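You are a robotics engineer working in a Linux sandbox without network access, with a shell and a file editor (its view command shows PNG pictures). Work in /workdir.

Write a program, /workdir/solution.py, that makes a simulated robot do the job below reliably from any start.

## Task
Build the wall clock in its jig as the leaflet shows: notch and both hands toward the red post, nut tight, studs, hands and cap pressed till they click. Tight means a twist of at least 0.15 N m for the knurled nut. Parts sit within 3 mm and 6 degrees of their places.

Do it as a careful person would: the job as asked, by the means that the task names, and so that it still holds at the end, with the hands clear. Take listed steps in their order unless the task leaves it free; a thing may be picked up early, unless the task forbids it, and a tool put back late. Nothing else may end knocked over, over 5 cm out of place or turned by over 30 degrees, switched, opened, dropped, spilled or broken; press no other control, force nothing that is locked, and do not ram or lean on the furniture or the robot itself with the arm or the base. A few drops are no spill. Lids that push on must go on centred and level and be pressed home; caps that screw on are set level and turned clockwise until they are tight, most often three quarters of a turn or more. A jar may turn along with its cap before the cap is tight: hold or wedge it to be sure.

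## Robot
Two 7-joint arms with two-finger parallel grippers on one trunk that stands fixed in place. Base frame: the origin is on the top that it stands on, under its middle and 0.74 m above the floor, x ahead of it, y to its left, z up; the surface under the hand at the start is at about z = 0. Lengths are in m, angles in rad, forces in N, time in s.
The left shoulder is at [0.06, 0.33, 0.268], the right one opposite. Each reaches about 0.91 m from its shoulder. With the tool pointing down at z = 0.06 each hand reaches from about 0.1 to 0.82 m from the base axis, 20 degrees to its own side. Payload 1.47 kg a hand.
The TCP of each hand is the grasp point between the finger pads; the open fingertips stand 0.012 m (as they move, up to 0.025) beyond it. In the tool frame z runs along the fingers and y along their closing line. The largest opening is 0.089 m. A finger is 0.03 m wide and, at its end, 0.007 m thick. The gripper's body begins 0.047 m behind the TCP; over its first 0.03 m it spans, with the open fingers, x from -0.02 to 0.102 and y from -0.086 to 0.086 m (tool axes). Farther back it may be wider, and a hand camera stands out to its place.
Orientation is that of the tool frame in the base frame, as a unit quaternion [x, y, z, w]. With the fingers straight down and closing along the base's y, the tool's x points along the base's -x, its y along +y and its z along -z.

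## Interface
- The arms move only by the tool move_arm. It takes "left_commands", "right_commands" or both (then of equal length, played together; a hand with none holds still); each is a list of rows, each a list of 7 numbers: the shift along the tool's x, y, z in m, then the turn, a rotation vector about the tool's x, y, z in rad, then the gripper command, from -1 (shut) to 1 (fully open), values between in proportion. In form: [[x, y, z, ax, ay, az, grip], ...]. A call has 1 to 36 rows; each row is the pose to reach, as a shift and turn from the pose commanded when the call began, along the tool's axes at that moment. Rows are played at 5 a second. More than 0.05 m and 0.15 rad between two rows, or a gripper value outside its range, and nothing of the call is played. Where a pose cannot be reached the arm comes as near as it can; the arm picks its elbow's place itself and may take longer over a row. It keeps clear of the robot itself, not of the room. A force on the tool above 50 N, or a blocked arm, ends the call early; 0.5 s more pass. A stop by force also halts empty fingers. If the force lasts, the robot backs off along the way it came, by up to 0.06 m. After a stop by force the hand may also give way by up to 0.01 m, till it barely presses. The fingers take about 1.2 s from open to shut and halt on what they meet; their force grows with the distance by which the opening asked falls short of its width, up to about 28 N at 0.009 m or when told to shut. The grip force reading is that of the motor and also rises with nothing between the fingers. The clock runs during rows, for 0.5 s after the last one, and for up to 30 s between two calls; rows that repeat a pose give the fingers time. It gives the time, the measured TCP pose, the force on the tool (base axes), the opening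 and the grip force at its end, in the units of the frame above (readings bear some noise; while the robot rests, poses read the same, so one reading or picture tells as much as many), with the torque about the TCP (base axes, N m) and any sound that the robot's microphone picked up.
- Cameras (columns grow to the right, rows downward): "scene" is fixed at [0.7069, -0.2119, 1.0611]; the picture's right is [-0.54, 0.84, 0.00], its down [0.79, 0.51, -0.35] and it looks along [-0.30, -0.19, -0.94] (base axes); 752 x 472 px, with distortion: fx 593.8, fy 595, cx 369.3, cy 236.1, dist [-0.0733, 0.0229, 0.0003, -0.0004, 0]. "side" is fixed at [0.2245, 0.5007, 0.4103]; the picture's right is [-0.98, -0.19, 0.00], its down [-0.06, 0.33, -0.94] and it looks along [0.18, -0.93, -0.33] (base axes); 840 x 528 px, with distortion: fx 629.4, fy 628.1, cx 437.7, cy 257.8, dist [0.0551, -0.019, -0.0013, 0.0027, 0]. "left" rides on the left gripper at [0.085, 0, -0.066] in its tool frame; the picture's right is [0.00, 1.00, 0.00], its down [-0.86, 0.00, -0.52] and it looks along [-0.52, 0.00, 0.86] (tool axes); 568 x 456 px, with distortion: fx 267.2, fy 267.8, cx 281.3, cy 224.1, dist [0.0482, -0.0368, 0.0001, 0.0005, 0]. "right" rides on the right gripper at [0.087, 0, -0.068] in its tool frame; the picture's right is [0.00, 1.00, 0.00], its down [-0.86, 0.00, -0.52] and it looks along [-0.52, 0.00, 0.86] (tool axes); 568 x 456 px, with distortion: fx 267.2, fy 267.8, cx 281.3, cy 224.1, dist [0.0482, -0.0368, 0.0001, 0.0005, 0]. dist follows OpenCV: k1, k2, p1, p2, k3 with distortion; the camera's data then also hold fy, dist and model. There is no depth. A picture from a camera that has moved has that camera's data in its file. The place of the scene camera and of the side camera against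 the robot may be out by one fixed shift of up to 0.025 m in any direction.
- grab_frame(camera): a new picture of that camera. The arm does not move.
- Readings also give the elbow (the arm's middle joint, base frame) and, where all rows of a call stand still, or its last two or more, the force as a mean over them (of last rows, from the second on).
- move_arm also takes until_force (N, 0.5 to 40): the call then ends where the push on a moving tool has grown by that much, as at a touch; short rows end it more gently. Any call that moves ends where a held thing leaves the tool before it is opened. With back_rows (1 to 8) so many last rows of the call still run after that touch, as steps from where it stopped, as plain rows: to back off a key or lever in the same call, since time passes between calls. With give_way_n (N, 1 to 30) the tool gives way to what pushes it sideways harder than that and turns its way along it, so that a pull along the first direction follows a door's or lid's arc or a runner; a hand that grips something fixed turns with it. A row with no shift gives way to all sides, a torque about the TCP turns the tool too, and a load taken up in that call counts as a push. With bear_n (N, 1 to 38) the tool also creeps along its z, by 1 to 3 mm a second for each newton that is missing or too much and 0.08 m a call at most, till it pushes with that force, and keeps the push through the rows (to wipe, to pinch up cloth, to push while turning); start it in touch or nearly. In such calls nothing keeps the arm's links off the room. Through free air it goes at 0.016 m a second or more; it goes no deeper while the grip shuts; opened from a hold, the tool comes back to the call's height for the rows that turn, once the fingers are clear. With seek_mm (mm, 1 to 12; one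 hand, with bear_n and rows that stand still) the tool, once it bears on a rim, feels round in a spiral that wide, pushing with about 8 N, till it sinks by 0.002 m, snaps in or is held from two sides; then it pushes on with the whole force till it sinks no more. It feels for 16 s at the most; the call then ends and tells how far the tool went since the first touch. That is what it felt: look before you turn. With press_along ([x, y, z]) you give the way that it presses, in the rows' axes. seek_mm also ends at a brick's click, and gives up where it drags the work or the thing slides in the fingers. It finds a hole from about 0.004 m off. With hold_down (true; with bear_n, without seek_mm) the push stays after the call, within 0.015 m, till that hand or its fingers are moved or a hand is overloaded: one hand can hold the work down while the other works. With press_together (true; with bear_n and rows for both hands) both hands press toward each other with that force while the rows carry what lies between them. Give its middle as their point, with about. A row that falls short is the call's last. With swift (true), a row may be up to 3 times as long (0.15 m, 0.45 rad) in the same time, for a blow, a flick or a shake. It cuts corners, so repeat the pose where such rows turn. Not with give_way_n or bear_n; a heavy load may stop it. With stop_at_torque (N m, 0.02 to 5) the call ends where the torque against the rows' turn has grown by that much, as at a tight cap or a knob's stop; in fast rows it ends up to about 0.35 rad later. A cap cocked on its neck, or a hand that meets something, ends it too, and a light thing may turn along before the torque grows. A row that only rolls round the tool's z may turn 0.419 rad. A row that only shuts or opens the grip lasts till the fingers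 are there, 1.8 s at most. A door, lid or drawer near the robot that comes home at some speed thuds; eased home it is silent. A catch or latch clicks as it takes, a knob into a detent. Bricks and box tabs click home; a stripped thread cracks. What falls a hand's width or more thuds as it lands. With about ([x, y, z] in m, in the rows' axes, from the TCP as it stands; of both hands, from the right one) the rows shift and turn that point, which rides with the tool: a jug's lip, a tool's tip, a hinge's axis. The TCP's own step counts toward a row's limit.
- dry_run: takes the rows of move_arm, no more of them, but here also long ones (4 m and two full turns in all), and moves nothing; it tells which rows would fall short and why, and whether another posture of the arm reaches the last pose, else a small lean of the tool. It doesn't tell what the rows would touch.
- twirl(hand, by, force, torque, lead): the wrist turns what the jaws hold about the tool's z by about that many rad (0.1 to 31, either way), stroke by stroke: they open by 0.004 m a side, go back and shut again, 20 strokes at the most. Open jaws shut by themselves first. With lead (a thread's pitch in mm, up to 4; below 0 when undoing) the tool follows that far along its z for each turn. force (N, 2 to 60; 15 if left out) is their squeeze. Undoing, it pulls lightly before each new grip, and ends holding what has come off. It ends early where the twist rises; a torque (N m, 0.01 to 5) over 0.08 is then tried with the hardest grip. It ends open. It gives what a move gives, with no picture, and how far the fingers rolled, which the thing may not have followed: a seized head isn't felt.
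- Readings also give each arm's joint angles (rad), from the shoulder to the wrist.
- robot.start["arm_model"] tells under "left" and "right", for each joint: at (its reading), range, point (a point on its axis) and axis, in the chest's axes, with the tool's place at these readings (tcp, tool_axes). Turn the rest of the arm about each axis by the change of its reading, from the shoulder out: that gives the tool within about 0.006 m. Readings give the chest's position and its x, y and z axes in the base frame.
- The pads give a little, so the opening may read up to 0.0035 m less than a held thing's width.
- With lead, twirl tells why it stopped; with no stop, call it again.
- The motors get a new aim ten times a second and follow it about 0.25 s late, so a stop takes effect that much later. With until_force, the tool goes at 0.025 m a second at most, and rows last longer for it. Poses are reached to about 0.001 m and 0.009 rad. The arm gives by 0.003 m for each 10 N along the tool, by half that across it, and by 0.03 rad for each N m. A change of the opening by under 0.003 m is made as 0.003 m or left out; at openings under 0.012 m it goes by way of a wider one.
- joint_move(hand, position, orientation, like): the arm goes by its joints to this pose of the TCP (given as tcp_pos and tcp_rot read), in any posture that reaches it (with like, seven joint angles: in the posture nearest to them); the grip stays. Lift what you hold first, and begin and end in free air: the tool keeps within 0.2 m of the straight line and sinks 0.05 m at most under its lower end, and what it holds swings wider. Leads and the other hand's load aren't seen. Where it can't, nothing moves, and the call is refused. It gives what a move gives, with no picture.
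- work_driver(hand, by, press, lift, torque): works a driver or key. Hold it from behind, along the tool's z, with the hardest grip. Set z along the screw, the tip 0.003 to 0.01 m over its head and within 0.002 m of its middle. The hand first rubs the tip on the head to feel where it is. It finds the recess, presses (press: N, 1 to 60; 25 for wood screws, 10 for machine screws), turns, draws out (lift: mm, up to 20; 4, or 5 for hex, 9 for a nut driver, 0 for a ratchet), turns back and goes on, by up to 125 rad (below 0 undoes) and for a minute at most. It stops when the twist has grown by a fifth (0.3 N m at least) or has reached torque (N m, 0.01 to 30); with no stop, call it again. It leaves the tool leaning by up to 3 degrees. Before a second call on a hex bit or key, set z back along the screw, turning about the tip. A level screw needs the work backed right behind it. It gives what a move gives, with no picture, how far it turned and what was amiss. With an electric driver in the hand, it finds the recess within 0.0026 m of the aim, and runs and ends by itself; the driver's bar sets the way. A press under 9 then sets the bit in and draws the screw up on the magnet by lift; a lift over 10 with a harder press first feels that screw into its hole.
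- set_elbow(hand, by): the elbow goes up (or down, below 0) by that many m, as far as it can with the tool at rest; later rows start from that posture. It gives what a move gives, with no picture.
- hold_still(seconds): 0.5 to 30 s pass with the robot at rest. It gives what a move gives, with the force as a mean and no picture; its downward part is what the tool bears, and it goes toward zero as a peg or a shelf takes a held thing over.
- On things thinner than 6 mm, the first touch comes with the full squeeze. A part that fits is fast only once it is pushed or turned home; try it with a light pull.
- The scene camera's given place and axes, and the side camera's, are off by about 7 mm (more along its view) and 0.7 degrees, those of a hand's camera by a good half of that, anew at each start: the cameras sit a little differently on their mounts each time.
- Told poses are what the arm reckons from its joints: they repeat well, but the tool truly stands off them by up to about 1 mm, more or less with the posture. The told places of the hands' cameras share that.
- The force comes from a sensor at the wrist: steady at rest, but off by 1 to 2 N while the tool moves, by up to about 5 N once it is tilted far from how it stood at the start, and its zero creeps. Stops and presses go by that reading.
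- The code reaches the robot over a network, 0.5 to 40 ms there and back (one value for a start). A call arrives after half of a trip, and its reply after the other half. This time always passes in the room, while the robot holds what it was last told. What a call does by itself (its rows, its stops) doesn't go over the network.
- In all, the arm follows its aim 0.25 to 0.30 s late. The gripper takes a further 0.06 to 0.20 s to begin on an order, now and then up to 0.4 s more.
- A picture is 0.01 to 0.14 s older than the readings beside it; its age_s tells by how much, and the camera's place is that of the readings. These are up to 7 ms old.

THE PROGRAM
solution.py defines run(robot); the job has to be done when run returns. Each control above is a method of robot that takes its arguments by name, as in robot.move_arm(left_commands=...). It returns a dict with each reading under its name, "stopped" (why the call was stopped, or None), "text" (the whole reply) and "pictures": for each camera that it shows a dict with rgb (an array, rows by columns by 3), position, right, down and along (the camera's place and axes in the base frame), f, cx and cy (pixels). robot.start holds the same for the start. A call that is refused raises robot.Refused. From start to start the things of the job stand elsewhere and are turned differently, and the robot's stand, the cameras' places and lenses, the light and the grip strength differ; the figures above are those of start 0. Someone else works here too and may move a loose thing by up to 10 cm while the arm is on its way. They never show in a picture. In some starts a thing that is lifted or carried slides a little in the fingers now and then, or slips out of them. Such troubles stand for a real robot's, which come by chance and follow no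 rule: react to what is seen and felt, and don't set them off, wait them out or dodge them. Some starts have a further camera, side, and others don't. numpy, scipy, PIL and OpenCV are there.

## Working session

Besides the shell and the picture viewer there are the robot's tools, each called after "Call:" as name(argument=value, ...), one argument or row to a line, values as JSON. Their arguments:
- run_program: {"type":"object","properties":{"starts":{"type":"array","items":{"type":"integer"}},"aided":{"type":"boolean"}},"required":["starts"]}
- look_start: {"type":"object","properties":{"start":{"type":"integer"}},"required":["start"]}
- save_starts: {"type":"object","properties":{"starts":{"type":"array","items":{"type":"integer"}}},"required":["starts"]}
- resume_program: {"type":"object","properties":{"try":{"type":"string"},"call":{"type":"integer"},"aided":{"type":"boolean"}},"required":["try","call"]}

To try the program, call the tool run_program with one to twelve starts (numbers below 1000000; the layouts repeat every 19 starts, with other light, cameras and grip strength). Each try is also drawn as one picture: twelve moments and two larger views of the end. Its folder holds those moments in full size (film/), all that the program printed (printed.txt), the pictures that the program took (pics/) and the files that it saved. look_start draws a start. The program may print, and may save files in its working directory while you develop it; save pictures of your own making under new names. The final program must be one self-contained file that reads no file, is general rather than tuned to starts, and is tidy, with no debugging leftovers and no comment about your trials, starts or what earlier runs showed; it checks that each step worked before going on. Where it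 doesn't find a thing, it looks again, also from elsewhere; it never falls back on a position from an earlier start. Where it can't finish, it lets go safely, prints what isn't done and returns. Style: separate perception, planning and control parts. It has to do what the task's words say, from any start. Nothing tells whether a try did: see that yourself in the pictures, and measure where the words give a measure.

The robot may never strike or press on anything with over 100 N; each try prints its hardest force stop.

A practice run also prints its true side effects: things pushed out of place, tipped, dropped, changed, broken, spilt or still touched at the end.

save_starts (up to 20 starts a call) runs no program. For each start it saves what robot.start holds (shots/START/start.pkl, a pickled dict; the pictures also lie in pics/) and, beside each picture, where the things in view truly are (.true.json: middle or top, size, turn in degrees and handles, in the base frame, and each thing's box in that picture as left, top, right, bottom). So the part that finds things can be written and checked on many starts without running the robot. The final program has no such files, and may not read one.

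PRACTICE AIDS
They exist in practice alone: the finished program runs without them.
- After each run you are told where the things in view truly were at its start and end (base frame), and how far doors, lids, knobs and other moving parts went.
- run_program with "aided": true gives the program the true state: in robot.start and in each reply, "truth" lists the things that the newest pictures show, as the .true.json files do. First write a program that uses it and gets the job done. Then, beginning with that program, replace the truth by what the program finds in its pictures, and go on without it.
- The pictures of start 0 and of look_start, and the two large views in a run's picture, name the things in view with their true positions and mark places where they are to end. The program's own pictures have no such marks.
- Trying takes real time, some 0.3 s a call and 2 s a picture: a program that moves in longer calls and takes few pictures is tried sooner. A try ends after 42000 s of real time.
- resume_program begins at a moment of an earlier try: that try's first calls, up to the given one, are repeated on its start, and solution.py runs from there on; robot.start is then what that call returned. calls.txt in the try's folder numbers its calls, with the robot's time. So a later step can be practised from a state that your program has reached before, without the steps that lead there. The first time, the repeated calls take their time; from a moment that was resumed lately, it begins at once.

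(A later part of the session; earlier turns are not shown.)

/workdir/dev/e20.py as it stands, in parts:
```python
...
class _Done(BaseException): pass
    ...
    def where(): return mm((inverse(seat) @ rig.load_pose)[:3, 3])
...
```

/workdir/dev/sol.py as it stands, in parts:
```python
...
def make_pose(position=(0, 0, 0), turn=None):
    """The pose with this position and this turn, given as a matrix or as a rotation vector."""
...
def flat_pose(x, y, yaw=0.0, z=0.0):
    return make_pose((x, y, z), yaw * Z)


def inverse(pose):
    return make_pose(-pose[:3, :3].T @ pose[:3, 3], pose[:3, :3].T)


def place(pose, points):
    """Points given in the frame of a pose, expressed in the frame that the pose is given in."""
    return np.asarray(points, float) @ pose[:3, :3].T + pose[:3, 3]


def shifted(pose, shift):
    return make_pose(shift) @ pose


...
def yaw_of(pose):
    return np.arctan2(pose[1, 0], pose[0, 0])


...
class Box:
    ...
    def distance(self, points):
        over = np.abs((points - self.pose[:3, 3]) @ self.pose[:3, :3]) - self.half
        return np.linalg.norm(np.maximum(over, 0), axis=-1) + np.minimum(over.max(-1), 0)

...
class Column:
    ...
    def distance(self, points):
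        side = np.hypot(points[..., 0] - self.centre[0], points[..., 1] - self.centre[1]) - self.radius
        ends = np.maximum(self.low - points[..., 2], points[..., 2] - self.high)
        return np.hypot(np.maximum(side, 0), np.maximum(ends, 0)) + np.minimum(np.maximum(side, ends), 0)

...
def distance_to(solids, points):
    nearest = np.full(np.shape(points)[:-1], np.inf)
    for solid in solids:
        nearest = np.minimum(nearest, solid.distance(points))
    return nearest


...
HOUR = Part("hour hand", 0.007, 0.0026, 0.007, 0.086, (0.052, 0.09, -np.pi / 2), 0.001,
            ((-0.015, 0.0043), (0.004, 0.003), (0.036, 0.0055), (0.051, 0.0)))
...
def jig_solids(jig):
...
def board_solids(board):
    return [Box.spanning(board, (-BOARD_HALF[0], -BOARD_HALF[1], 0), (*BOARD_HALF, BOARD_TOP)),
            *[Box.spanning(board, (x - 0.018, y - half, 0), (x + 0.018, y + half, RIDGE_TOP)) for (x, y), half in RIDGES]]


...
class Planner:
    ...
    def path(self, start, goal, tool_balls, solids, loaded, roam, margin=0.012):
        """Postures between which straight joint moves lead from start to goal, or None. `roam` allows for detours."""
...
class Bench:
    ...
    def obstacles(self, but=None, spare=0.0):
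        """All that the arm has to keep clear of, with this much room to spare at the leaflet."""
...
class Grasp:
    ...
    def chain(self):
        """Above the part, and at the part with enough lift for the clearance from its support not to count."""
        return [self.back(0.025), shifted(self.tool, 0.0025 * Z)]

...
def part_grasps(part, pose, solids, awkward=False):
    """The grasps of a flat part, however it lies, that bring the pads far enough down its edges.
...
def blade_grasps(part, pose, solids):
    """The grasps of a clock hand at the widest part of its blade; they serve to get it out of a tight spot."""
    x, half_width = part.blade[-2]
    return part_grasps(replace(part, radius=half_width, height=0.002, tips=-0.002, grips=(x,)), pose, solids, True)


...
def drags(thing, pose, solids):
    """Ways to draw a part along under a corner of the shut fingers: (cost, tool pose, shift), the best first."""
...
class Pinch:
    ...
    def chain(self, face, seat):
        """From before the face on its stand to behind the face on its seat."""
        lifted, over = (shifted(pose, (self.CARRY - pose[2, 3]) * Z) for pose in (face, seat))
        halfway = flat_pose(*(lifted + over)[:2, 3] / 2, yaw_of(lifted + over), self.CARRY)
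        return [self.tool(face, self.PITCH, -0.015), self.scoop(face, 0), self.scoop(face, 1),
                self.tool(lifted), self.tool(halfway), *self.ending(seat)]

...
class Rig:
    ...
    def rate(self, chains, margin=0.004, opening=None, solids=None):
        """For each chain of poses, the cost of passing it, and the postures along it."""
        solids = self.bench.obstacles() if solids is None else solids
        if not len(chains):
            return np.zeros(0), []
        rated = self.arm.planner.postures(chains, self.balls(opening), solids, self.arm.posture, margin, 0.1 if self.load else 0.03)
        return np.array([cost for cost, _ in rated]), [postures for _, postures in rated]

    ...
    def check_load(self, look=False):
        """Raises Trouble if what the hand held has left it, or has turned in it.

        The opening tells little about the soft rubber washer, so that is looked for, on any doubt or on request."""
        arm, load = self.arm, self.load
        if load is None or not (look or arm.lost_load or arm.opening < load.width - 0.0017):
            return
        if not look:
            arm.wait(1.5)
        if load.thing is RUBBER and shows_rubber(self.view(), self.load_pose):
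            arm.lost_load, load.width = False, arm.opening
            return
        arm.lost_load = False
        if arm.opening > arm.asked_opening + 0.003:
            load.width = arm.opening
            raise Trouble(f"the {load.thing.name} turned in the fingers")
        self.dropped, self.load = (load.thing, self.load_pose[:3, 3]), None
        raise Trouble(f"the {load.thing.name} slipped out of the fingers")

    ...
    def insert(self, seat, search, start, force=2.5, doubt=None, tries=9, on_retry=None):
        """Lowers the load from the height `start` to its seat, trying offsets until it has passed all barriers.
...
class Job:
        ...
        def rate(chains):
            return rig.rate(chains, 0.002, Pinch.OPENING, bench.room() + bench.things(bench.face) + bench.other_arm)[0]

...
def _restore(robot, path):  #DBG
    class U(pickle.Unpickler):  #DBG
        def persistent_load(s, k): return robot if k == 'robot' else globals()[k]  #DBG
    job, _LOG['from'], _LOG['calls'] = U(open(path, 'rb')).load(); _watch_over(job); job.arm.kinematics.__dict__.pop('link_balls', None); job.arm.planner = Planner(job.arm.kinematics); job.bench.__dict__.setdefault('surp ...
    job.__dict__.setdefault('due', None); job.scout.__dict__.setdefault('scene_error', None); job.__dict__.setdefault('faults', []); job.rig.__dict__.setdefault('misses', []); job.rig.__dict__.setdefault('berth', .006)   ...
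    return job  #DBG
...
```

```bash
cd /workdir && for r in runs/05[569]_* runs/06[57]_*; do n=$(grep -a "slipped out\|turned in the f" $r/log.txt | grep -a RAISED | sed 's/.*RAISED the //; s/ out of the fingers//' | tr '\n' ';'); d=$(grep -a -m1 "NOT DONE" $r/log.txt | cut -c1-90); [ -n "$n$d" ] && echo "$(basename $r) $n => $d"; done; cat src/47_scout.py | sed -n 95,240p
```

```text
055_start211 stud turned in the fingers; => 
055_start214 nut slipped;stud slipped; => 
055_start217 hour hand slipped;minute hand slipped; => 
055_start226 hanger slipped;hanger slipped; => 
056_start232 stud slipped; => 
056_start240 stud turned in the fingers; => 
056_start245 hanger slipped; => [879 1402 2043] NOT DONE the hour hand does not point to the red post
056_start246 hour hand slipped; => 
059_start248  => [6 8 1024] NOT DONE finding the jig and the parts: the jig could not be measured
059_start254 minute hand slipped; => [1232 1883 2700] NOT DONE the minute hand: the arm found no way to the minute hand
059_start258 stud slipped; => [845 1419 2128] NOT DONE hour stud 4: a stud was not found
065_start263 stud slipped;stud slipped; => 
065_start266  => [366 516 693] NOT DONE the clock face: the face does not lie on its seat
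065_start270 hanger slipped; => [2521 3160 2687] NOT DONE the hanger: a hanger was not found
067_start272 stud slipped;hour hand slipped; => [1229 1849 2236] NOT DONE the hour hand: the arm found no way to the hour hand
067_start273 nut slipped; => 
        log('board', mm(place(inverse(bench.jig), board[:3, 3])), np.degrees(yaw_of(inverse(bench.jig) @ board)), support)  #DBG
        if support > 0.45:
            bench.place_board(board)

    def enter_face(self, views):
        bench = self.bench
        face, support = find_face(views, bench.jig, Bench.AREA_LOW, Bench.AREA_HIGH, jig_solids(bench.jig))
        log('face', mm(place(inverse(bench.jig), face[:3, 3])), np.degrees(yaw_of(inverse(bench.jig) @ face)), support)  #DBG
        if support > 0.55:
            bench.face = face
            bench.stand = face[:2, 3] if bench.stand is None else bench.stand

    def enter_items(self, views, grid):
        items = find_items(views, grid, self.rig.screens(), self.missing, self.bench.loose)
        for item in items:
            self.bench.loose.append(item)
            self.missing.remove(item.body)
        log('missing', [body.name for body in self.missing])  #DBG
        return items

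    def enter_part(self, views, grid, part, by_outline):
        """Looks closely where the views may show a flat part; if it stands on its rim, it is tipped over."""
        bench = self.bench
        solids = self.rig.screens(bench.board) + [item.ball for item in bench.loose]
        for guess in match_part(views, grid, solids, part, by_outline)[:3]:
            middle = place(guess, part.middle)
            views = self.rig.look_twice(middle, 0.17, (1.25, 1.05))
            corner = place(inverse(bench.jig), middle)[:2] - 0.06
            patch = bench.surface(0.0015 if by_outline else 0.001, corner, corner + 0.12, middle[2] < POST_TOP)
            closer = match_part(views, patch, solids, part, by_outline)
            if len(views) < 2 or not closer:
                continue
            pose, support = locate_part(views, closer[0], self.rig.screens(), part)
            log('stray', part.name, mm(place(inverse(bench.jig), pose[:3, 3])), pose[:3, 2], support, mm(bench.gap_under(part, pose)))  #DBG
            _tell(self.rig, part, pose)  #DBG
            if support > 0.6 and abs(bench.gap_under(part, pose)) < 0.004:
                bench.waiting[part] = bench.resting(part, pose)
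                return
            if part in (RUBBER, HOUR, MINUTE):
                pose, overlap = locate_standing(views, closer[0], part)
                if overlap > 0.78:
                    self.rig.topple(part, pose)
                    return

    def look_for(self, thing, near=None):
        """Searches for a loose or a flat part, first round the point where it was last seen and then everywhere."""
        areas = [(Bench.AREA_LOW, Bench.AREA_HIGH, sweep) for sweep in range(3)] + [(*strip, 0) for strip in Bench.OUTSKIRTS]
        if near is not None:
            middle = place(inverse(self.bench.jig), near)[:2]
            areas = [(middle - 0.135, middle + 0.135, sweep) for sweep in range(3)] + areas
        count = self.missing.count(thing)
        for low, high, sweep in areas:
            views, grid = self.survey((), low, high, sweep), self.bench.surface(0.002, low, high, sweep == 2)
            if isinstance(thing, Body):
                for item in self.enter_items(views, grid):
                    self.confirm(item)
            else:
                self.enter_part(views, grid, thing, by_outline=sweep != 1 and thing not in (HOUR, MINUTE))
            if self.missing.count(thing) < count or thing in self.bench.waiting:
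                return
        raise Trouble(f"a {thing.name} was not found")

    def track(self, part):
        """Finds a flat part that is not where it was: the whole board may have been moved, or the part alone."""
        bench = self.bench
        last, middle = bench.waiting[part][:3, 3], place(inverse(bench.jig), bench.board[:3, 3])[:2]
        self.enter_board(self.survey((), middle - 0.19, middle + 0.19), middle - 0.12, middle + 0.12)
        if np.linalg.norm(bench.waiting[part][:3, 3] - last) < 0.003:
            del bench.waiting[part]
            self.look_for(part, last)

    def confirm(self, item):
        """Measures a loose part from close by and tells whether it is there; if not, it counts as missing."""
        views = self.rig.look_twice(item.centre, 0.15, (1.1, 1.35, 0.8))
        if not views:
            return True
        level, solids = self.bench.level_under(item), self.rig.screens() + self.bench.neighbours(item)
        pose, mismatch = locate_body(views, item.body, item.centre, level, solids, item.pose)
        if item.body is CAP_BODY and abs(pose[2, 2]) < 0.7:  # its hole shows only from the end
            azimuths = np.arctan2(pose[1, 2], pose[0, 2]) + np.add.outer((0, np.pi), (0, -0.3, 0.3)).ravel()
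            views += filter(None, [self.rig.look_at(item.centre, 0.15, azimuths, (0.8,))])
            pose, mismatch = locate_cap(views, item.centre, level, solids)
        log('inspect', item.body.name, len(views), mm(place(pose, item.body.middle) - item.centre), pose[:3, 2], mismatch)  #DBG
        _tell(self.rig, item.body, pose)  #DBG
        if mismatch < MISMATCH_LIMIT:
            item.pose = pose
        else:
            self.bench.loose.remove(item)
            self.missing.append(item.body)
        return mismatch < MISMATCH_LIMIT

    def measure_face(self):
        """Measures the face on its stand from close by; if it is not where it was, searches for it."""
        bench = self.bench
        for sweep in range(3):
            views = self.rig.look_twice(bench.face[:3, 3] + 0.006 * Z, 0.21, (1.3, 1.1))
            solids = self.rig.screens(bench.face)
            disc, _ = best_fit(views, disc_outline(), [bench.face], (0.01, 0.01, 0.001, 1e-6, 1e-6, 1e-6), solids)
            face, support = fit_face(views, turn_to_notch(views, disc, solids), solids)
            log('face', mm(place(inverse(bench.jig), face[:3, 3])), np.degrees(turn_of(inverse(bench.jig) @ face)), support)  #DBG
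            _tell(self.rig, 'face', face)  #DBG
            if support > 0.6:
                bench.face = flat_pose(*face[:2, 3], yaw_of(face), face[2, 3])
                return
            self.enter_face(self.survey(sweep=sweep))
        raise Trouble("the clock face was not found on its stand")

    def measure_dial(self, views):
        """Measures the face in the jig and tells the share of its edges that was found."""
        bench = self.bench
        guess = shifted(bench.face_seat, FACE_THICKNESS * Z) if bench.dial is None else bench.dial
        load = [Ball(self.rig.load_pose[:3, 3], 0.013)] if self.rig.load else []
        solids = bench.fittings + jig_solids(bench.jig)[3:5] + load
        dial, support = fit_face(views, guess, solids, (0.002, 0.002, 0.002, 0.005, 0.005, 0.01), 4)
        log('dial', mm(place(inverse(bench.jig), dial[:3, 3])), np.degrees(turn_of(inverse(bench.jig) @ dial)), support)  #DBG
        return dial, support

    def sees_face_seated(self):
        """Measures the face in the jig from two sides, enters it, and tells whether it lies on its seat."""
        bench, seated = self.bench, shifted(self.bench.face_seat, FACE_THICKNESS * Z)
        dial, support = self.measure_dial(self.rig.look_twice(bench.jig[:3, 3] + 0.11 * Z, 0.18, (1.3, 1.1)))
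        _tell(self.rig, 'face', dial)  #DBG
        if support < 0.5:
            raise Trouble("the face was not found in the jig")
        error = inverse(seated) @ dial
        fits = np.linalg.norm(error[:3, 3]) < 0.0035 and np.linalg.norm(turn_of(error)) < 0.05
        bench.dial = flat_pose(*dial[:2, 3], yaw_of(dial), seated[2, 3]) if fits else dial
        return fits

    def sight_shaft(self, stack):
        """Measures the shaft, on which the parts stand as high as `stack`, and gives the views that it took."""
        bench = self.bench
        views = self.rig.look_twice(bench.shaft[:3, 3] + (SHAFT_TIP + 0.003) * Z, 0.135, (1.0, 1.2, 0.85))
        if stack < SHAFT_TIP - 0.008:
            shaft, support = locate_shaft(views, bench.shaft, stack, [])
            log('shaft', mm(place(inverse(bench.jig), shaft[:3, 3])), support, len(views))  #DBG
            if support > 0.5 and len(views) == 2 and np.linalg.norm((shaft - bench.jig)[:2, 3]) < 0.003:
                bench.shaft = flat_pose(*shaft[:2, 3], yaw_of(bench.jig))
        return views

    def measure_seated(self, part):
        """How a part on the shaft lies relative to its seat, and the share of its edges that was found."""
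        views, seat = self.sight_shaft(part.seat + part.height + 0.001), self.bench.seat(part)
        pose, support = locate_seated(views, seat, jig_solids(self.bench.shaft)[3:4], part)
        log('seated', part.name, mm(place(inverse(seat), pose[:3, 3])), np.degrees(turn_of(inverse(seat) @ pose)), support)  #DBG
        _tell(self.rig, part, seat)  #DBG
```

```bash
cd /workdir && nproc; grep -ln "drags(" dev/t*.py; grep -a "stray\|DRAG\|RAISED\|DROPPED" runs/059_start254/log.txt | cut -c1-160 | head -20; sed -n 60,174p src/00_head.py
```

```text
2
dev/t89.py
dev/t90.py
dev/t99.py
[329 493 777] RAISED the clock face did not go on
[951 1489 2424] RAISED the minute hand slipped out of the fingers
[952 1489 2425] DROPPED minute hand at [ 33.17 -57.66 112.5 ]
[974 1515 2443] stray minute hand [ 44.73 -92.87   9.81] [-0.116  -0.2975 -0.9476] 0.7272727272727273 1.0 0.96
[974 1515 2444] RAISED the arm found no way to the minute hand
[1025 1586 2491] stray minute hand [ 45.32 -92.99  10.34] [-0.1392 -0.3004 -0.9436] 0.814935064935065 1.0 1.45
[1025 1586 2492] RAISED the arm found no way to the minute hand
[1076 1661 2543] stray minute hand [ 44.55 -92.3   11.59] [-0.0519 -0.2547 -0.9656] 0.6948051948051948 1.0 3.02
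[1076 1661 2543] RAISED the arm found no way to the minute hand
[1127 1730 2590] stray minute hand [ 45.64 -92.55  11.74] [-0.1744 -0.3464 -0.9217] 0.8862745098039215 0.6 2.62
[1127 1730 2591] RAISED the arm found no way to the minute hand
[1178 1804 2640] stray minute hand [ 40.78 -89.81  12.31] [0.0462 0.1279 0.9907] 0.5 0.95 4.2
[1179 1806 2641] RAISED the arm found no way to the minute hand
[1230 1880 2696] stray minute hand [ 45.09 -92.99  10.27] [-0.2205 -0.332  -0.9171] 0.8865979381443299 0.8375 1.13
[1230 1880 2697] RAISED the arm found no way to the minute hand


def inverse(pose):
    return make_pose(-pose[:3, :3].T @ pose[:3, 3], pose[:3, :3].T)


def place(pose, points):
    """Points given in the frame of a pose, expressed in the frame that the pose is given in."""
    return np.asarray(points, float) @ pose[:3, :3].T + pose[:3, 3]


def shifted(pose, shift):
    return make_pose(shift) @ pose


def turned(pose, point, turn):
    """The pose turned by a rotation vector about a point."""
    point = np.asarray(point, float)
    return make_pose(point, turn) @ make_pose(-point) @ pose


def turn_of(pose):
    return Rotation.from_matrix(pose[..., :3, :3]).as_rotvec()


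def yaw_of(pose):
    return np.arctan2(pose[1, 0], pose[0, 0])


def heading(yaw):
    return np.array([np.cos(yaw), np.sin(yaw), 0.0])


def hand_down(position, yaw, lean=0.0):
    """A tool pose with the fingers down and the camera on the side `yaw`; with `lean` the wrist goes that way too."""
    return flat_pose(*position[:2], yaw, position[2]) @ make_pose(turn=lean * Y) @ make_pose(turn=np.pi * X)


@dataclass
class Box:
    pose: np.ndarray
    half: np.ndarray

    @classmethod
    def spanning(cls, frame, low, high):
        low, high = np.array(low, float), np.array(high, float)
        return cls(frame @ make_pose((low + high) / 2), (high - low) / 2)

    def distance(self, points):
        over = np.abs((points - self.pose[:3, 3]) @ self.pose[:3, :3]) - self.half
        return np.linalg.norm(np.maximum(over, 0), axis=-1) + np.minimum(over.max(-1), 0)

    def crossing(self, start, ways, margin):
        """Where the lines start + t * way enter and leave the solid, grown by the margin."""
        start, ways = (start - self.pose[:3, 3]) @ self.pose[:3, :3], ways @ self.pose[:3, :3] + 1e-12
        ends = np.stack([(side * (self.half + margin) - start) / ways for side in (-1, 1)])
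        return ends.min(0).max(-1), ends.max(0).min(-1)


@dataclass
class Column:
    """An upright cylinder."""
    centre: np.ndarray
    radius: float
    low: float
    high: float

    def distance(self, points):
        side = np.hypot(points[..., 0] - self.centre[0], points[..., 1] - self.centre[1]) - self.radius
        ends = np.maximum(self.low - points[..., 2], points[..., 2] - self.high)
        return np.hypot(np.maximum(side, 0), np.maximum(ends, 0)) + np.minimum(np.maximum(side, ends), 0)

    def crossing(self, start, ways, margin):
        enter, leave = round_crossing(start[:2] - self.centre[:2], ways[..., :2], self.radius + margin)
        ends = np.stack([(height - start[2]) / (ways[..., 2] + 1e-12) for height in (self.low - margin, self.high + margin)])
        return np.maximum(enter, ends.min(0)), np.minimum(leave, ends.max(0))


@dataclass
class Ball:
    centre: np.ndarray
    radius: float

    def distance(self, points):
        return np.linalg.norm(points - self.centre, axis=-1) - self.radius

    def crossing(self, start, ways, margin):
        return round_crossing(start - self.centre, ways, self.radius + margin)


def round_crossing(start, ways, radius):
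    """Where lines enter and leave a circle or sphere about the origin; they leave first if they miss it."""
    square = (ways * ways).sum(-1) + 1e-18
    nearest = -(ways @ start) / square
    excess = nearest ** 2 - (start @ start - radius ** 2) / square
    half = np.sign(excess) * np.sqrt(np.abs(excess))
    return nearest - half, nearest + half


def hidden(solids, eye, points, margin):
    """Which points have a solid, grown by the margin, between them and the eye."""
    blocked = np.zeros(np.shape(points)[:-1], bool)
    for solid in solids:
        enter, leave = solid.crossing(eye, points - eye, margin)
        blocked |= (enter < leave) & (enter < 1) & (enter > 0)
    return blocked


def distance_to(solids, points):
    nearest = np.full(np.shape(points)[:-1], np.inf)
    for solid in solids:
        nearest = np.minimum(nearest, solid.distance(points))
    return nearest
```

```bash
cd /workdir && cat src/40_control.py
```

```text
# ======================================================================================================================
# Control
# ======================================================================================================================

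class Arm:
    """Moves one arm and keeps its latest readings."""

    HARDEST_PRESS = 45

    def __init__(self, robot, side):
        self.robot, self.side = robot, side
        self.reply = robot.start
        self.kinematics = Kinematics(robot.start, side)
        self.planner = Planner(self.kinematics)
        self.aim = self.pose
        self.grip = self.grip_for(self.opening)
        self.snaps = 0  # how many have been heard
        self.lost_load = False

    @property
    def pose(self):
        return make_pose(self.reading("tcp_pos"), Rotation.from_quat(self.reading("tcp_rot")).as_matrix())

    @property
    def posture(self):
        return self.reading("joint angles")

    @property
    def opening(self):
        return float(self.reading("gripper_width"))

    @property
    def asked_opening(self):
        return (self.grip + 1) / 2 * FULL_OPENING

    @property
    def wrench(self):
        return np.r_[self.reading("wrist_force"), self.reading("wrist_torque")]

    def reading(self, name):
        return np.array(self.reply[f"{self.side}_{name}"], float)

    @staticmethod
    def grip_for(opening):
        return float(np.clip(2 * opening / FULL_OPENING - 1, -1, 1))

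    def call(self, control, aim, **arguments):
        """Runs a control and keeps track of the commanded pose, from which the next rows count."""
        _LOG['calls'] += 1  #DBG
        self.reply = getattr(self.robot, control)(**arguments)
        _LOG['t'] = self.reply['t']  #DBG
        self.snaps += "snap" in str(self.reply.get("heard"))
        self.lost_load |= "left the tool" in str(self.reply["stopped"])
        miss = np.eye(4) if aim is None else inverse(aim) @ self.pose
        off_course = np.linalg.norm(miss[:3, 3]) > 0.0016 or np.linalg.norm(turn_of(miss)) > 0.02
        self.aim = self.pose if aim is None or off_course else aim
        log('   ', control, {k: v for k, v in arguments.items() if 'commands' not in k and k not in ('position', 'orientation', 'like', 'hand')} or '', 'p', mm(self.pose[:3, 3]), 'OFF %s %.3f' % (mm(miss[:3, 3]), np.linalg.norm(turn_of(miss))) if off_course else '', 'F', self.wrench[:3], 'w', mm(self.opening), ' | '.join(l for l in self.reply['text'].split('\n') if not l.startswith(('t:', 'left_', 'right_', 'chest')) and 'joints allow' not in l))  #DBG
        if 'hook' in _LOG: _LOG['hook'](self)  #DBG
        return self.reply

    def rows(self, poses):
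        steps = inverse(self.aim) @ np.array(poses)
        return {f"{self.side}_commands": [[*map(float, step[:3, 3]), *map(float, turn_of(step)), self.grip] for step in steps]}

    def play(self, poses, **options):
        """Passes the poses, one a row."""
        return self.call("move_arm", poses[-1], **self.rows(poses), **options)

    def can_pass(self, poses):
        """Whether the robot itself expects to get through these poses from where it stands."""
        _LOG['calls'] += 1  #DBG
        text = self.robot.dry_run(**self.rows(poses))["text"]
        if "would fall short" in text: log('DRY', text[text.find('would fall'):][:200])  #DBG
        return "would fall short" not in text

    def line(self, target, stride=0.03, swing=0.12, about=(0, 0, 0)):
        """Poses that lead from the commanded pose to the target while the tool's point `about` goes straight."""
        start, end = self.aim @ make_pose(about), target @ make_pose(about)
        step = inverse(start) @ end
        shift, turn = step[:3, 3], turn_of(step)
        count = int(np.ceil(max(np.linalg.norm(shift) / stride, np.linalg.norm(turn) / swing, 1)))
        count = max(min(count, 34), int(np.linalg.norm(shift) / 0.04) + 1, int(np.linalg.norm(turn) / 0.13) + 1)
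        return [start @ make_pose(shift * share, turn * share) @ make_pose(-np.array(about))
                for share in np.arange(1, count + 1) / count]

    def move(self, target, stride=0.03, swing=0.12, about=(0, 0, 0), rest=0, **options):
        """Goes straight to the target pose and tells whether it got there."""
        poses = self.line(target, stride, swing, about)
        reply = self.play(poses + poses[-1:] * rest, **options)
        return not reply["stopped"] and np.linalg.norm(self.pose[:3, 3] - target[:3, 3]) < 0.003

    def shift(self, shift, **options):
        return self.move(shifted(self.aim, shift), **options)

    def settle(self, target, away, tolerance=0.00025, about=(0, 0, 0)):
        """Comes up to the target from `away` again and again until the tool's point `about` lands squarely on it."""
        axis, wanted = unit(away), place(target, about)
        aim = target
        for attempt in range(8):
            self.play(self.line(shifted(aim, away)) + [aim, aim])
            miss = place(self.pose, about) - wanted
            across = miss - axis * (miss @ axis)
            if np.linalg.norm(across) < tolerance * (1 + attempt / 6) or self.lost_load:
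                break
            aim = shifted(aim, -across * (0.8 if np.linalg.norm(across) > 0.0006 else 0.35))

    def touch(self, shift, force=3.0, stride=0.001):
        """Feels along the shift and tells whether it met something."""
        target = shifted(self.aim, shift)
        start = self.aim
        touched = bool(self.play(self.line(target, stride), until_force=force)["stopped"])
        if touched:
            way = unit(shift)
            self.aim = shifted(start, way * ((self.pose[:3, 3] - start[:3, 3]) @ way))
        return touched

    def press(self, unloaded, depth, off_centre=0.0):
        """Bears down from a touch, step by step and without sideways load, until something snaps; then eases off.

        With `off_centre` the push is shared between the open fingers so that it acts that far along the tool's y."""
        start, snaps, load = self.aim, self.snaps, np.zeros(6)
        compliance = self.kinematics.compliance(self.posture)
        lever, hinge = start[:3, :3] @ (0, off_centre, fingertip(self.opening)), start[:3, 0]
        for _ in range(20):
            push = min(4.0, self.HARDEST_PRESS + 1 - load[2]) * Z - load[:3] * (0.7, 0.7, 0)
            imbalance = (load[3:] - np.cross(lever, load[:3])) @ hinge if off_centre else 0.0
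            give = compliance @ np.r_[push, np.cross(lever, push) - imbalance * hinge]
            aim = shifted(turned(self.aim, self.aim[:3, 3], -give[3:]), -give[:3])
            reply = self.play([aim] * 3)
            load = self.wrench - unloaded
            log('  press', load, mm(self.pose[:3, 3] - start[:3, 3]), self.snaps > snaps, 'at', mm((load[3:] - np.cross(lever, load[:3])) @ hinge / max(load[2], 1)), 'turn', np.degrees(turn_of(inverse(start) @ self.pose)).round(2))  #DBG
            if reply["stopped"]:
                break
            self.aim = aim
            if self.snaps > snaps or load[2] > self.HARDEST_PRESS or start[2, 3] - self.pose[2, 3] > depth:
                break
        self.move(start, stride=0.005, swing=0.01)

    def bearing_down(self, force):
        """The options of a move that keeps pushing straight down."""
        return {"bear_n": force, "press_along": [*map(float, -self.aim[2, :3])]}

    def seek(self):
        """Lets the tool feel round for a hole on whose rim its load stands."""
        self.play([self.aim] * 3, seek_mm=3, **self.bearing_down(5))
        self.aim = self.pose

    def set_opening(self, opening):
        self.grip = self.grip_for(opening)
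        self.play([self.aim])

    def wait(self, seconds=0.6):
        self.call("hold_still", self.aim, seconds=seconds)

    def follow(self, route, target):
        """Passes the postures of a route by joint moves and ends at the target pose; a refused leg is halved."""
        stops = []
        for first, last in zip(route, route[1:]):
            ends = self.kinematics.forward(np.linspace(first, last, 5))[:, :3, 3]
            length = np.linalg.norm(np.diff(ends, axis=0), axis=1).sum()
            sag = min(ends[0, 2], ends[-1, 2]) - ends[:, 2].min()
            count = int(max(length / 0.4, np.abs(last - first)[:6].max() / 1.3, min(sag / 0.02, 2))) + 1
            stops += list(np.linspace(first, last, count + 1)[1:])
        for _ in range(len(stops) + 30):
            pose = self.kinematics.forward(stops[0])[0] if len(stops) > 1 else target
            try:
                self.call("joint_move", pose, hand=self.side, position=[*map(float, pose[:3, 3])],
                          orientation=[*map(float, Rotation.from_matrix(pose[:3, :3]).as_quat())],
                          like=[*map(float, stops[0])])
            except self.robot.Refused:
                log('refused', traceback.format_exc(0), self.posture, stops[0])  #DBG
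                if np.abs(stops[0] - self.posture).max() < 0.15:
                    return False
                stops.insert(0, (stops[0] + self.posture) / 2)
                continue
            stray = np.abs(self.posture - stops.pop(0)).max()
            if stray > 0.25: log('POSTURE differs', stray, self.posture)  #DBG
            if self.reply["stopped"] or (stops and stray > 0.6):
                return False
            if not stops:
                return True
        return False

    def picture(self, camera=None):
        camera = camera or self.side
        _LOG['calls'] += 1  #DBG
        self.grabbed = self.robot.grab_frame(camera=camera)  #DBG
        return self.grabbed["pictures"][camera]  #DBG
        return self.robot.grab_frame(camera=camera)["pictures"][camera]
```

```bash
cd /workdir && cat > dev/t100.py <<'E'
import sys, glob, pickle, re, os, numpy as np, time
sys.path.insert(0,'dev')
import sol; from sol import *
sol.log=lambda *a:None
class R: pass
np.set_printoptions(precision=0,suppress=True,linewidth=200)
run=sys.argv[1]; N=int(sys.argv[2])
job=sol._restore(R(),f'runs/{run}/state_13.pk'); b=job.bench; rig=job.rig
del b.waiting[HOUR]
print('board in jig', place(inverse(b.jig), b.board[:3,3])*1e3, np.degrees(yaw_of(inverse(b.jig)@b.board)))
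sup=jig_solids(b.jig)[:1]+board_solids(b.board)
def height(p):
    h=np.zeros(p.shape[:-1])
    for s in sup: h=np.where(s.distance(p*(1,1,0)+.002*Z)<0,np.maximum(h,2*s.half[2]),h)
    return h
def settle(part,x,y,yaw,flip):
    xs,ys=zip(*part.blade); bx=np.arange(xs[0],xs[-1],.001)
    pts=np.r_[part.corners,[(u,s*np.interp(u,xs,ys),z) for u in bx for s in (-1,1) for z in (0,.002)]]-(.008,0,.002)
    base=b.jig@flat_pose(x,y,yaw)@make_pose(turn=np.pi*flip*X)
    def f(a):
        P=base@make_pose(turn=np.array([*a,0])); q=place(P,pts); return (height(q)-q[:,2]).max(),P
    a=np.zeros(2)
    for step in (.04,.01):
        for _ in range(40):
            c=[a+step*np.array(d) for d in itertools.product((0,-1,1,-3,3),repeat=2)]; k=int(np.argmin([f(u)[0]+1e-4*np.abs(u).sum() for u in c]))
            if k==0: break
            a=c[k]
    z,P=f(a); P=shifted(P,z*Z)@make_pose((-.008,0,-.002))
    if np.abs(a).max()>.7 or distance_to(jig_solids(b.jig)[1:],place(P,pts+(.008,0,.002))).min()<0: return None
    return P
rng=np.random.default_rng(1); res=[]; S=b.obstacles(HOUR); t0=time.time()
while len(res)<N:
    part=HOUR
    x,y,yaw,flip=rng.uniform(-.05,.09),rng.uniform(-.125,-.055),rng.uniform(-np.pi,np.pi),rng.integers(2)
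    P=settle(part,x,y,yaw,flip)
    if P is None: continue
    row=[]
    for g in (part_grasps(part,P,S,True),blade_grasps(part,P,S)):
        n=0
        for op in {k.width+k.gap for k in g}:
            n+=np.isfinite(rig.rate([k.chain() for k in g if k.width+k.gap==op],-0.001,op,S)[0]).sum()
        row+=[len(g),n]
    ways=drags(part,P,S+job.arm.planner.no_hand_zone)
    chains=[w.chain() for w in ways] if ways and hasattr(ways[0],'chain') else [[shifted(tool, step) for step in (0.02 * Z, 0.002 * Z, shift + 0.002 * Z, shift + 0.02 * Z)] for _, tool, shift in ways]
    row+=[len(ways),np.isfinite(rig.rate(chains,0.0,0.0,S)[0]).sum()]
    res.append(row); print(len(res),place(inverse(b.jig),P[:3,3])*1e3,round(np.degrees(yaw)),flip,round(np.degrees(np.arccos(abs(P[2,2])))),[int(r) for r in row],'' if sum(row[1::2]) else 'NONE',flush=True)
res=np.array(res)[:,1::2]>0
print('hub',res[:,0].mean(),'grasp',res[:,:2].any(1).mean(),'any',res.any(1).mean(),'time each',(time.time()-t0)/N)
E
export OMP_NUM_THREADS=1 OPENBLAS_NUM_THREADS=1; (timeout 550 python3 dev/t100.py 067_start272 40 > /tmp/c1.txt 2>&1 &  timeout 550 python3 dev/t100.py 067_start275 40 > /tmp/c2.txt 2>&1; wait); cat /tmp/c1.txt; head -1 /tmp/c2.txt; tail -1 /tmp/c2.txt
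```

```text
board in jig [ -15. -230.    0.] 0.3212942017627668
1 [ 26. -53.  19.] -128 1 14 [0, 0, 0, 0, 0, 0] NONE
2 [  -3. -102.   20.] 118 1 11 [0, 0, 0, 0, 0, 0] NONE
3 [ 15. -85.   8.] -170 1 6 [0, 0, 0, 0, 0, 0] NONE
4 [  27. -109.   22.] 104 1 11 [4, 1, 0, 0, 9, 9] 
5 [ -3. -89.   6.] -132 0 23 [0, 0, 2, 0, 13, 12] 
6 [ -21. -115.   20.] 90 0 11 [5, 4, 0, 0, 30, 28] 
7 [ -3. -92.   8.] 173 1 6 [0, 0, 0, 0, 0, 0] NONE
8 [ 50. -79.  13.] -80 1 6 [1, 0, 2, 2, 60, 60] 
9 [  70. -124.   18.] 10 1 7 [13, 12, 3, 3, 60, 59] 
10 [  36. -112.   23.] 122 1 25 [9, 6, 0, 0, 60, 60] 
11 [ 26. -66.  17.] -127 1 1 [0, 0, 0, 0, 0, 0] NONE
12 [  68. -108.   13.] -151 0 21 [18, 18, 5, 4, 60, 60] 
13 [ -16. -131.   22.] 52 0 2 [46, 41, 0, 0, 60, 58] 
14 [ 47. -70.  10.] 167 0 0 [0, 0, 0, 0, 0, 0] NONE
15 [-22. -96.  15.] 142 1 13 [0, 0, 0, 0, 0, 0] NONE
16 [  29. -131.   24.] 62 0 20 [29, 24, 1, 0, 60, 60] 
17 [-14. -63.  17.] -104 1 1 [0, 0, 0, 0, 0, 0] NONE
18 [  -0. -110.   14.] 69 0 5 [0, 0, 0, 0, 0, 0] NONE
19 [-17. -97.   8.] -178 1 6 [0, 0, 0, 0, 0, 0] NONE
20 [   3. -123.   20.] 48 0 32 [39, 32, 0, 0, 60, 60] 
21 [ -1. -80.   6.] 55 0 22 [0, 0, 0, 0, 0, 0] NONE
22 [  1. -79.  15.] -109 1 11 [0, 0, 1, 1, 9, 8] 
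23 [  -9. -103.   21.] -154 1 26 [0, 0, 0, 0, 60, 56] 
24 [  -1. -103.   14.] 59 0 5 [0, 0, 0, 0, 0, 0] NONE
25 [ 18. -90.  15.] 122 1 12 [0, 0, 0, 0, 0, 0] NONE
26 [ -4. -87.   9.] -48 1 22 [0, 0, 0, 0, 9, 7] 
27 [ -36. -104.   14.] -78 0 22 [1, 0, 6, 6, 60, 58] 
28 [  2. -86.   0.] 170 0 0 [0, 0, 0, 0, 0, 0] NONE
29 [ 71. -77.  10.] 0 1 10 [0, 0, 0, 0, 19, 19] 
30 [-37. -83.  12.] -103 0 6 [0, 0, 1, 1, 59, 54] 
31 [ 19. -63.  11.] -74 0 4 [0, 0, 1, 0, 0, 0] NONE
32 [ 62. -82.  11.] -126 0 6 [0, 0, 2, 1, 28, 25] 
33 [  10. -110.   23.] 125 1 25 [0, 0, 0, 0, 2, 2] 
34 [-30. -66.  17.] -112 1 1 [0, 0, 3, 0, 0, 0] NONE
35 [-24. -61.  10.] -40 0 0 [0, 0, 0, 0, 0, 0] NONE
36 [ 84. -89.   8.] 70 1 11 [7, 7, 0, 0, 32, 32] 
37 [ 34. -95.   7.] -43 0 33 [1, 0, 3, 3, 60, 60] 
38 [  13. -123.   24.] -2 1 13 [7, 7, 8, 5, 60, 60] 
39 [-17. -71.  16.] -21 1 29 [0, 0, 0, 0, 0, 0] NONE
40 [-13. -61.  18.] -174 1 6 [0, 0, 0, 0, 0, 0] NONE
hub 0.25 grasp 0.4 any 0.525 time each 3.505495381355286
board in jig [   0. -259.    0.] 0.01567695475916991
hub 0.4 grasp 0.575 any 0.725 time each 3.304656374454498
```

```bash
cd /workdir; grep -al "DRAG" runs/*/log.txt; for f in $(grep -al "DRAG" runs/*/log.txt | tail -5); do echo == $f; grep -a "DRAG\|stray\|RAISED\|held\|STEP\|END" $f | cut -c1-150 | head -16; done
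```

```text
runs/064_start254/log.txt
runs/065_start268/log.txt
== runs/064_start254/log.txt
[977 1520 19] stray minute hand [ 10.9  -53.27  79.68] [-0.0026  0.0872 -0.9962] 0.9253246753246753 1.0 0.1
[992 1543 38]   held [10.43 -0.09 20.92] 14.1
[1030 1586 78] stray minute hand [ 81.27 151.16   0.4 ] [ 0.0213 -0.0123  0.9997] 0.9675324675324676 1.0 -1.18
[1030 1586 78] RAISED turned first
[1043 1604 93]   held [ 0.29  0.19 25.06] 14.1
[1074 1640 119] stray minute hand [  38.62 -110.4    22.47] [-0.1368  0.0919 -0.9863] 0.4527687296416938 0.925 0.44
[1081 1652 129] stray minute hand [  46.86 -111.82   23.08] [-0.1031  0.1282 -0.9864] 0.9300699300699301 0.925 1.03
[1085 1661 139] DRAG minute hand 60 [ 57.94 -15.59   0.  ] lean 17.188733853924703
[1089 1671 146] RAISED the fingers cannot get at the minute hand
[1118 1704 170] stray minute hand [  48.83 -111.44   15.91] [-0.0965 -0.2265  0.9692] 0.8474025974025974 1.0 0.2
[1134 1724 187]   held [14.15  0.37 28.87] 13.4
[1135 1725 188]     move_arm  p [382.3 205.4  69.6] OFF [6.04 0.38 9.4 ] 0.005 F [ 0.5 -0.2 -1.4] w 0.0 stopped in row 3 (left hand): the held thing l
[1137 1728 200] RAISED the minute hand slipped out of the fingers
[1166 1763 226] stray minute hand [  54.06 -109.37   22.08] [-0.1627  0.138  -0.977 ] 0.9058441558441559 1.0 -0.25
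[1180 1782 247] RAISED the fingers met something above the minute hand
[1194 1798 260]   held [-13.18   0.51  20.54] 13.4
== runs/065_start268/log.txt
[0 0 0] STEP 0 finding the jig and the parts
[50 74 170] STEP 1 making room
[78 139 237]   held [11.52 -0.61 25.93] 24.4
[115 184 286]   held [-0.24 -0.09 25.24] 12.8
[132 208 314] RAISED the arm found no way to the stud
[140 218 326] RAISED the arm found no way to the stud
[148 227 337] RAISED the arm found no way to the stud
[156 237 348] RAISED the arm found no way to the stud
[164 247 358] RAISED the arm found no way to the stud
[172 256 370] RAISED the arm found no way to the stud
[173 258 371] STEP 2 measuring the shaft
[179 263 377] STEP 3 the hanger
[193 280 392]   held [21.19 -0.29 22.17] 19.9
[213 307 425] STEP 4 the rubber washer
[227 323 441]     move_arm  p [269.4 156.4  45.5]  F [0.  0.1 0.1] w 20.8 stopped in row 1 (left hand): the held thing left the tool; the commanded po
[230 327 445]   held [ 0.31  0.56 23.01] 18.9
```

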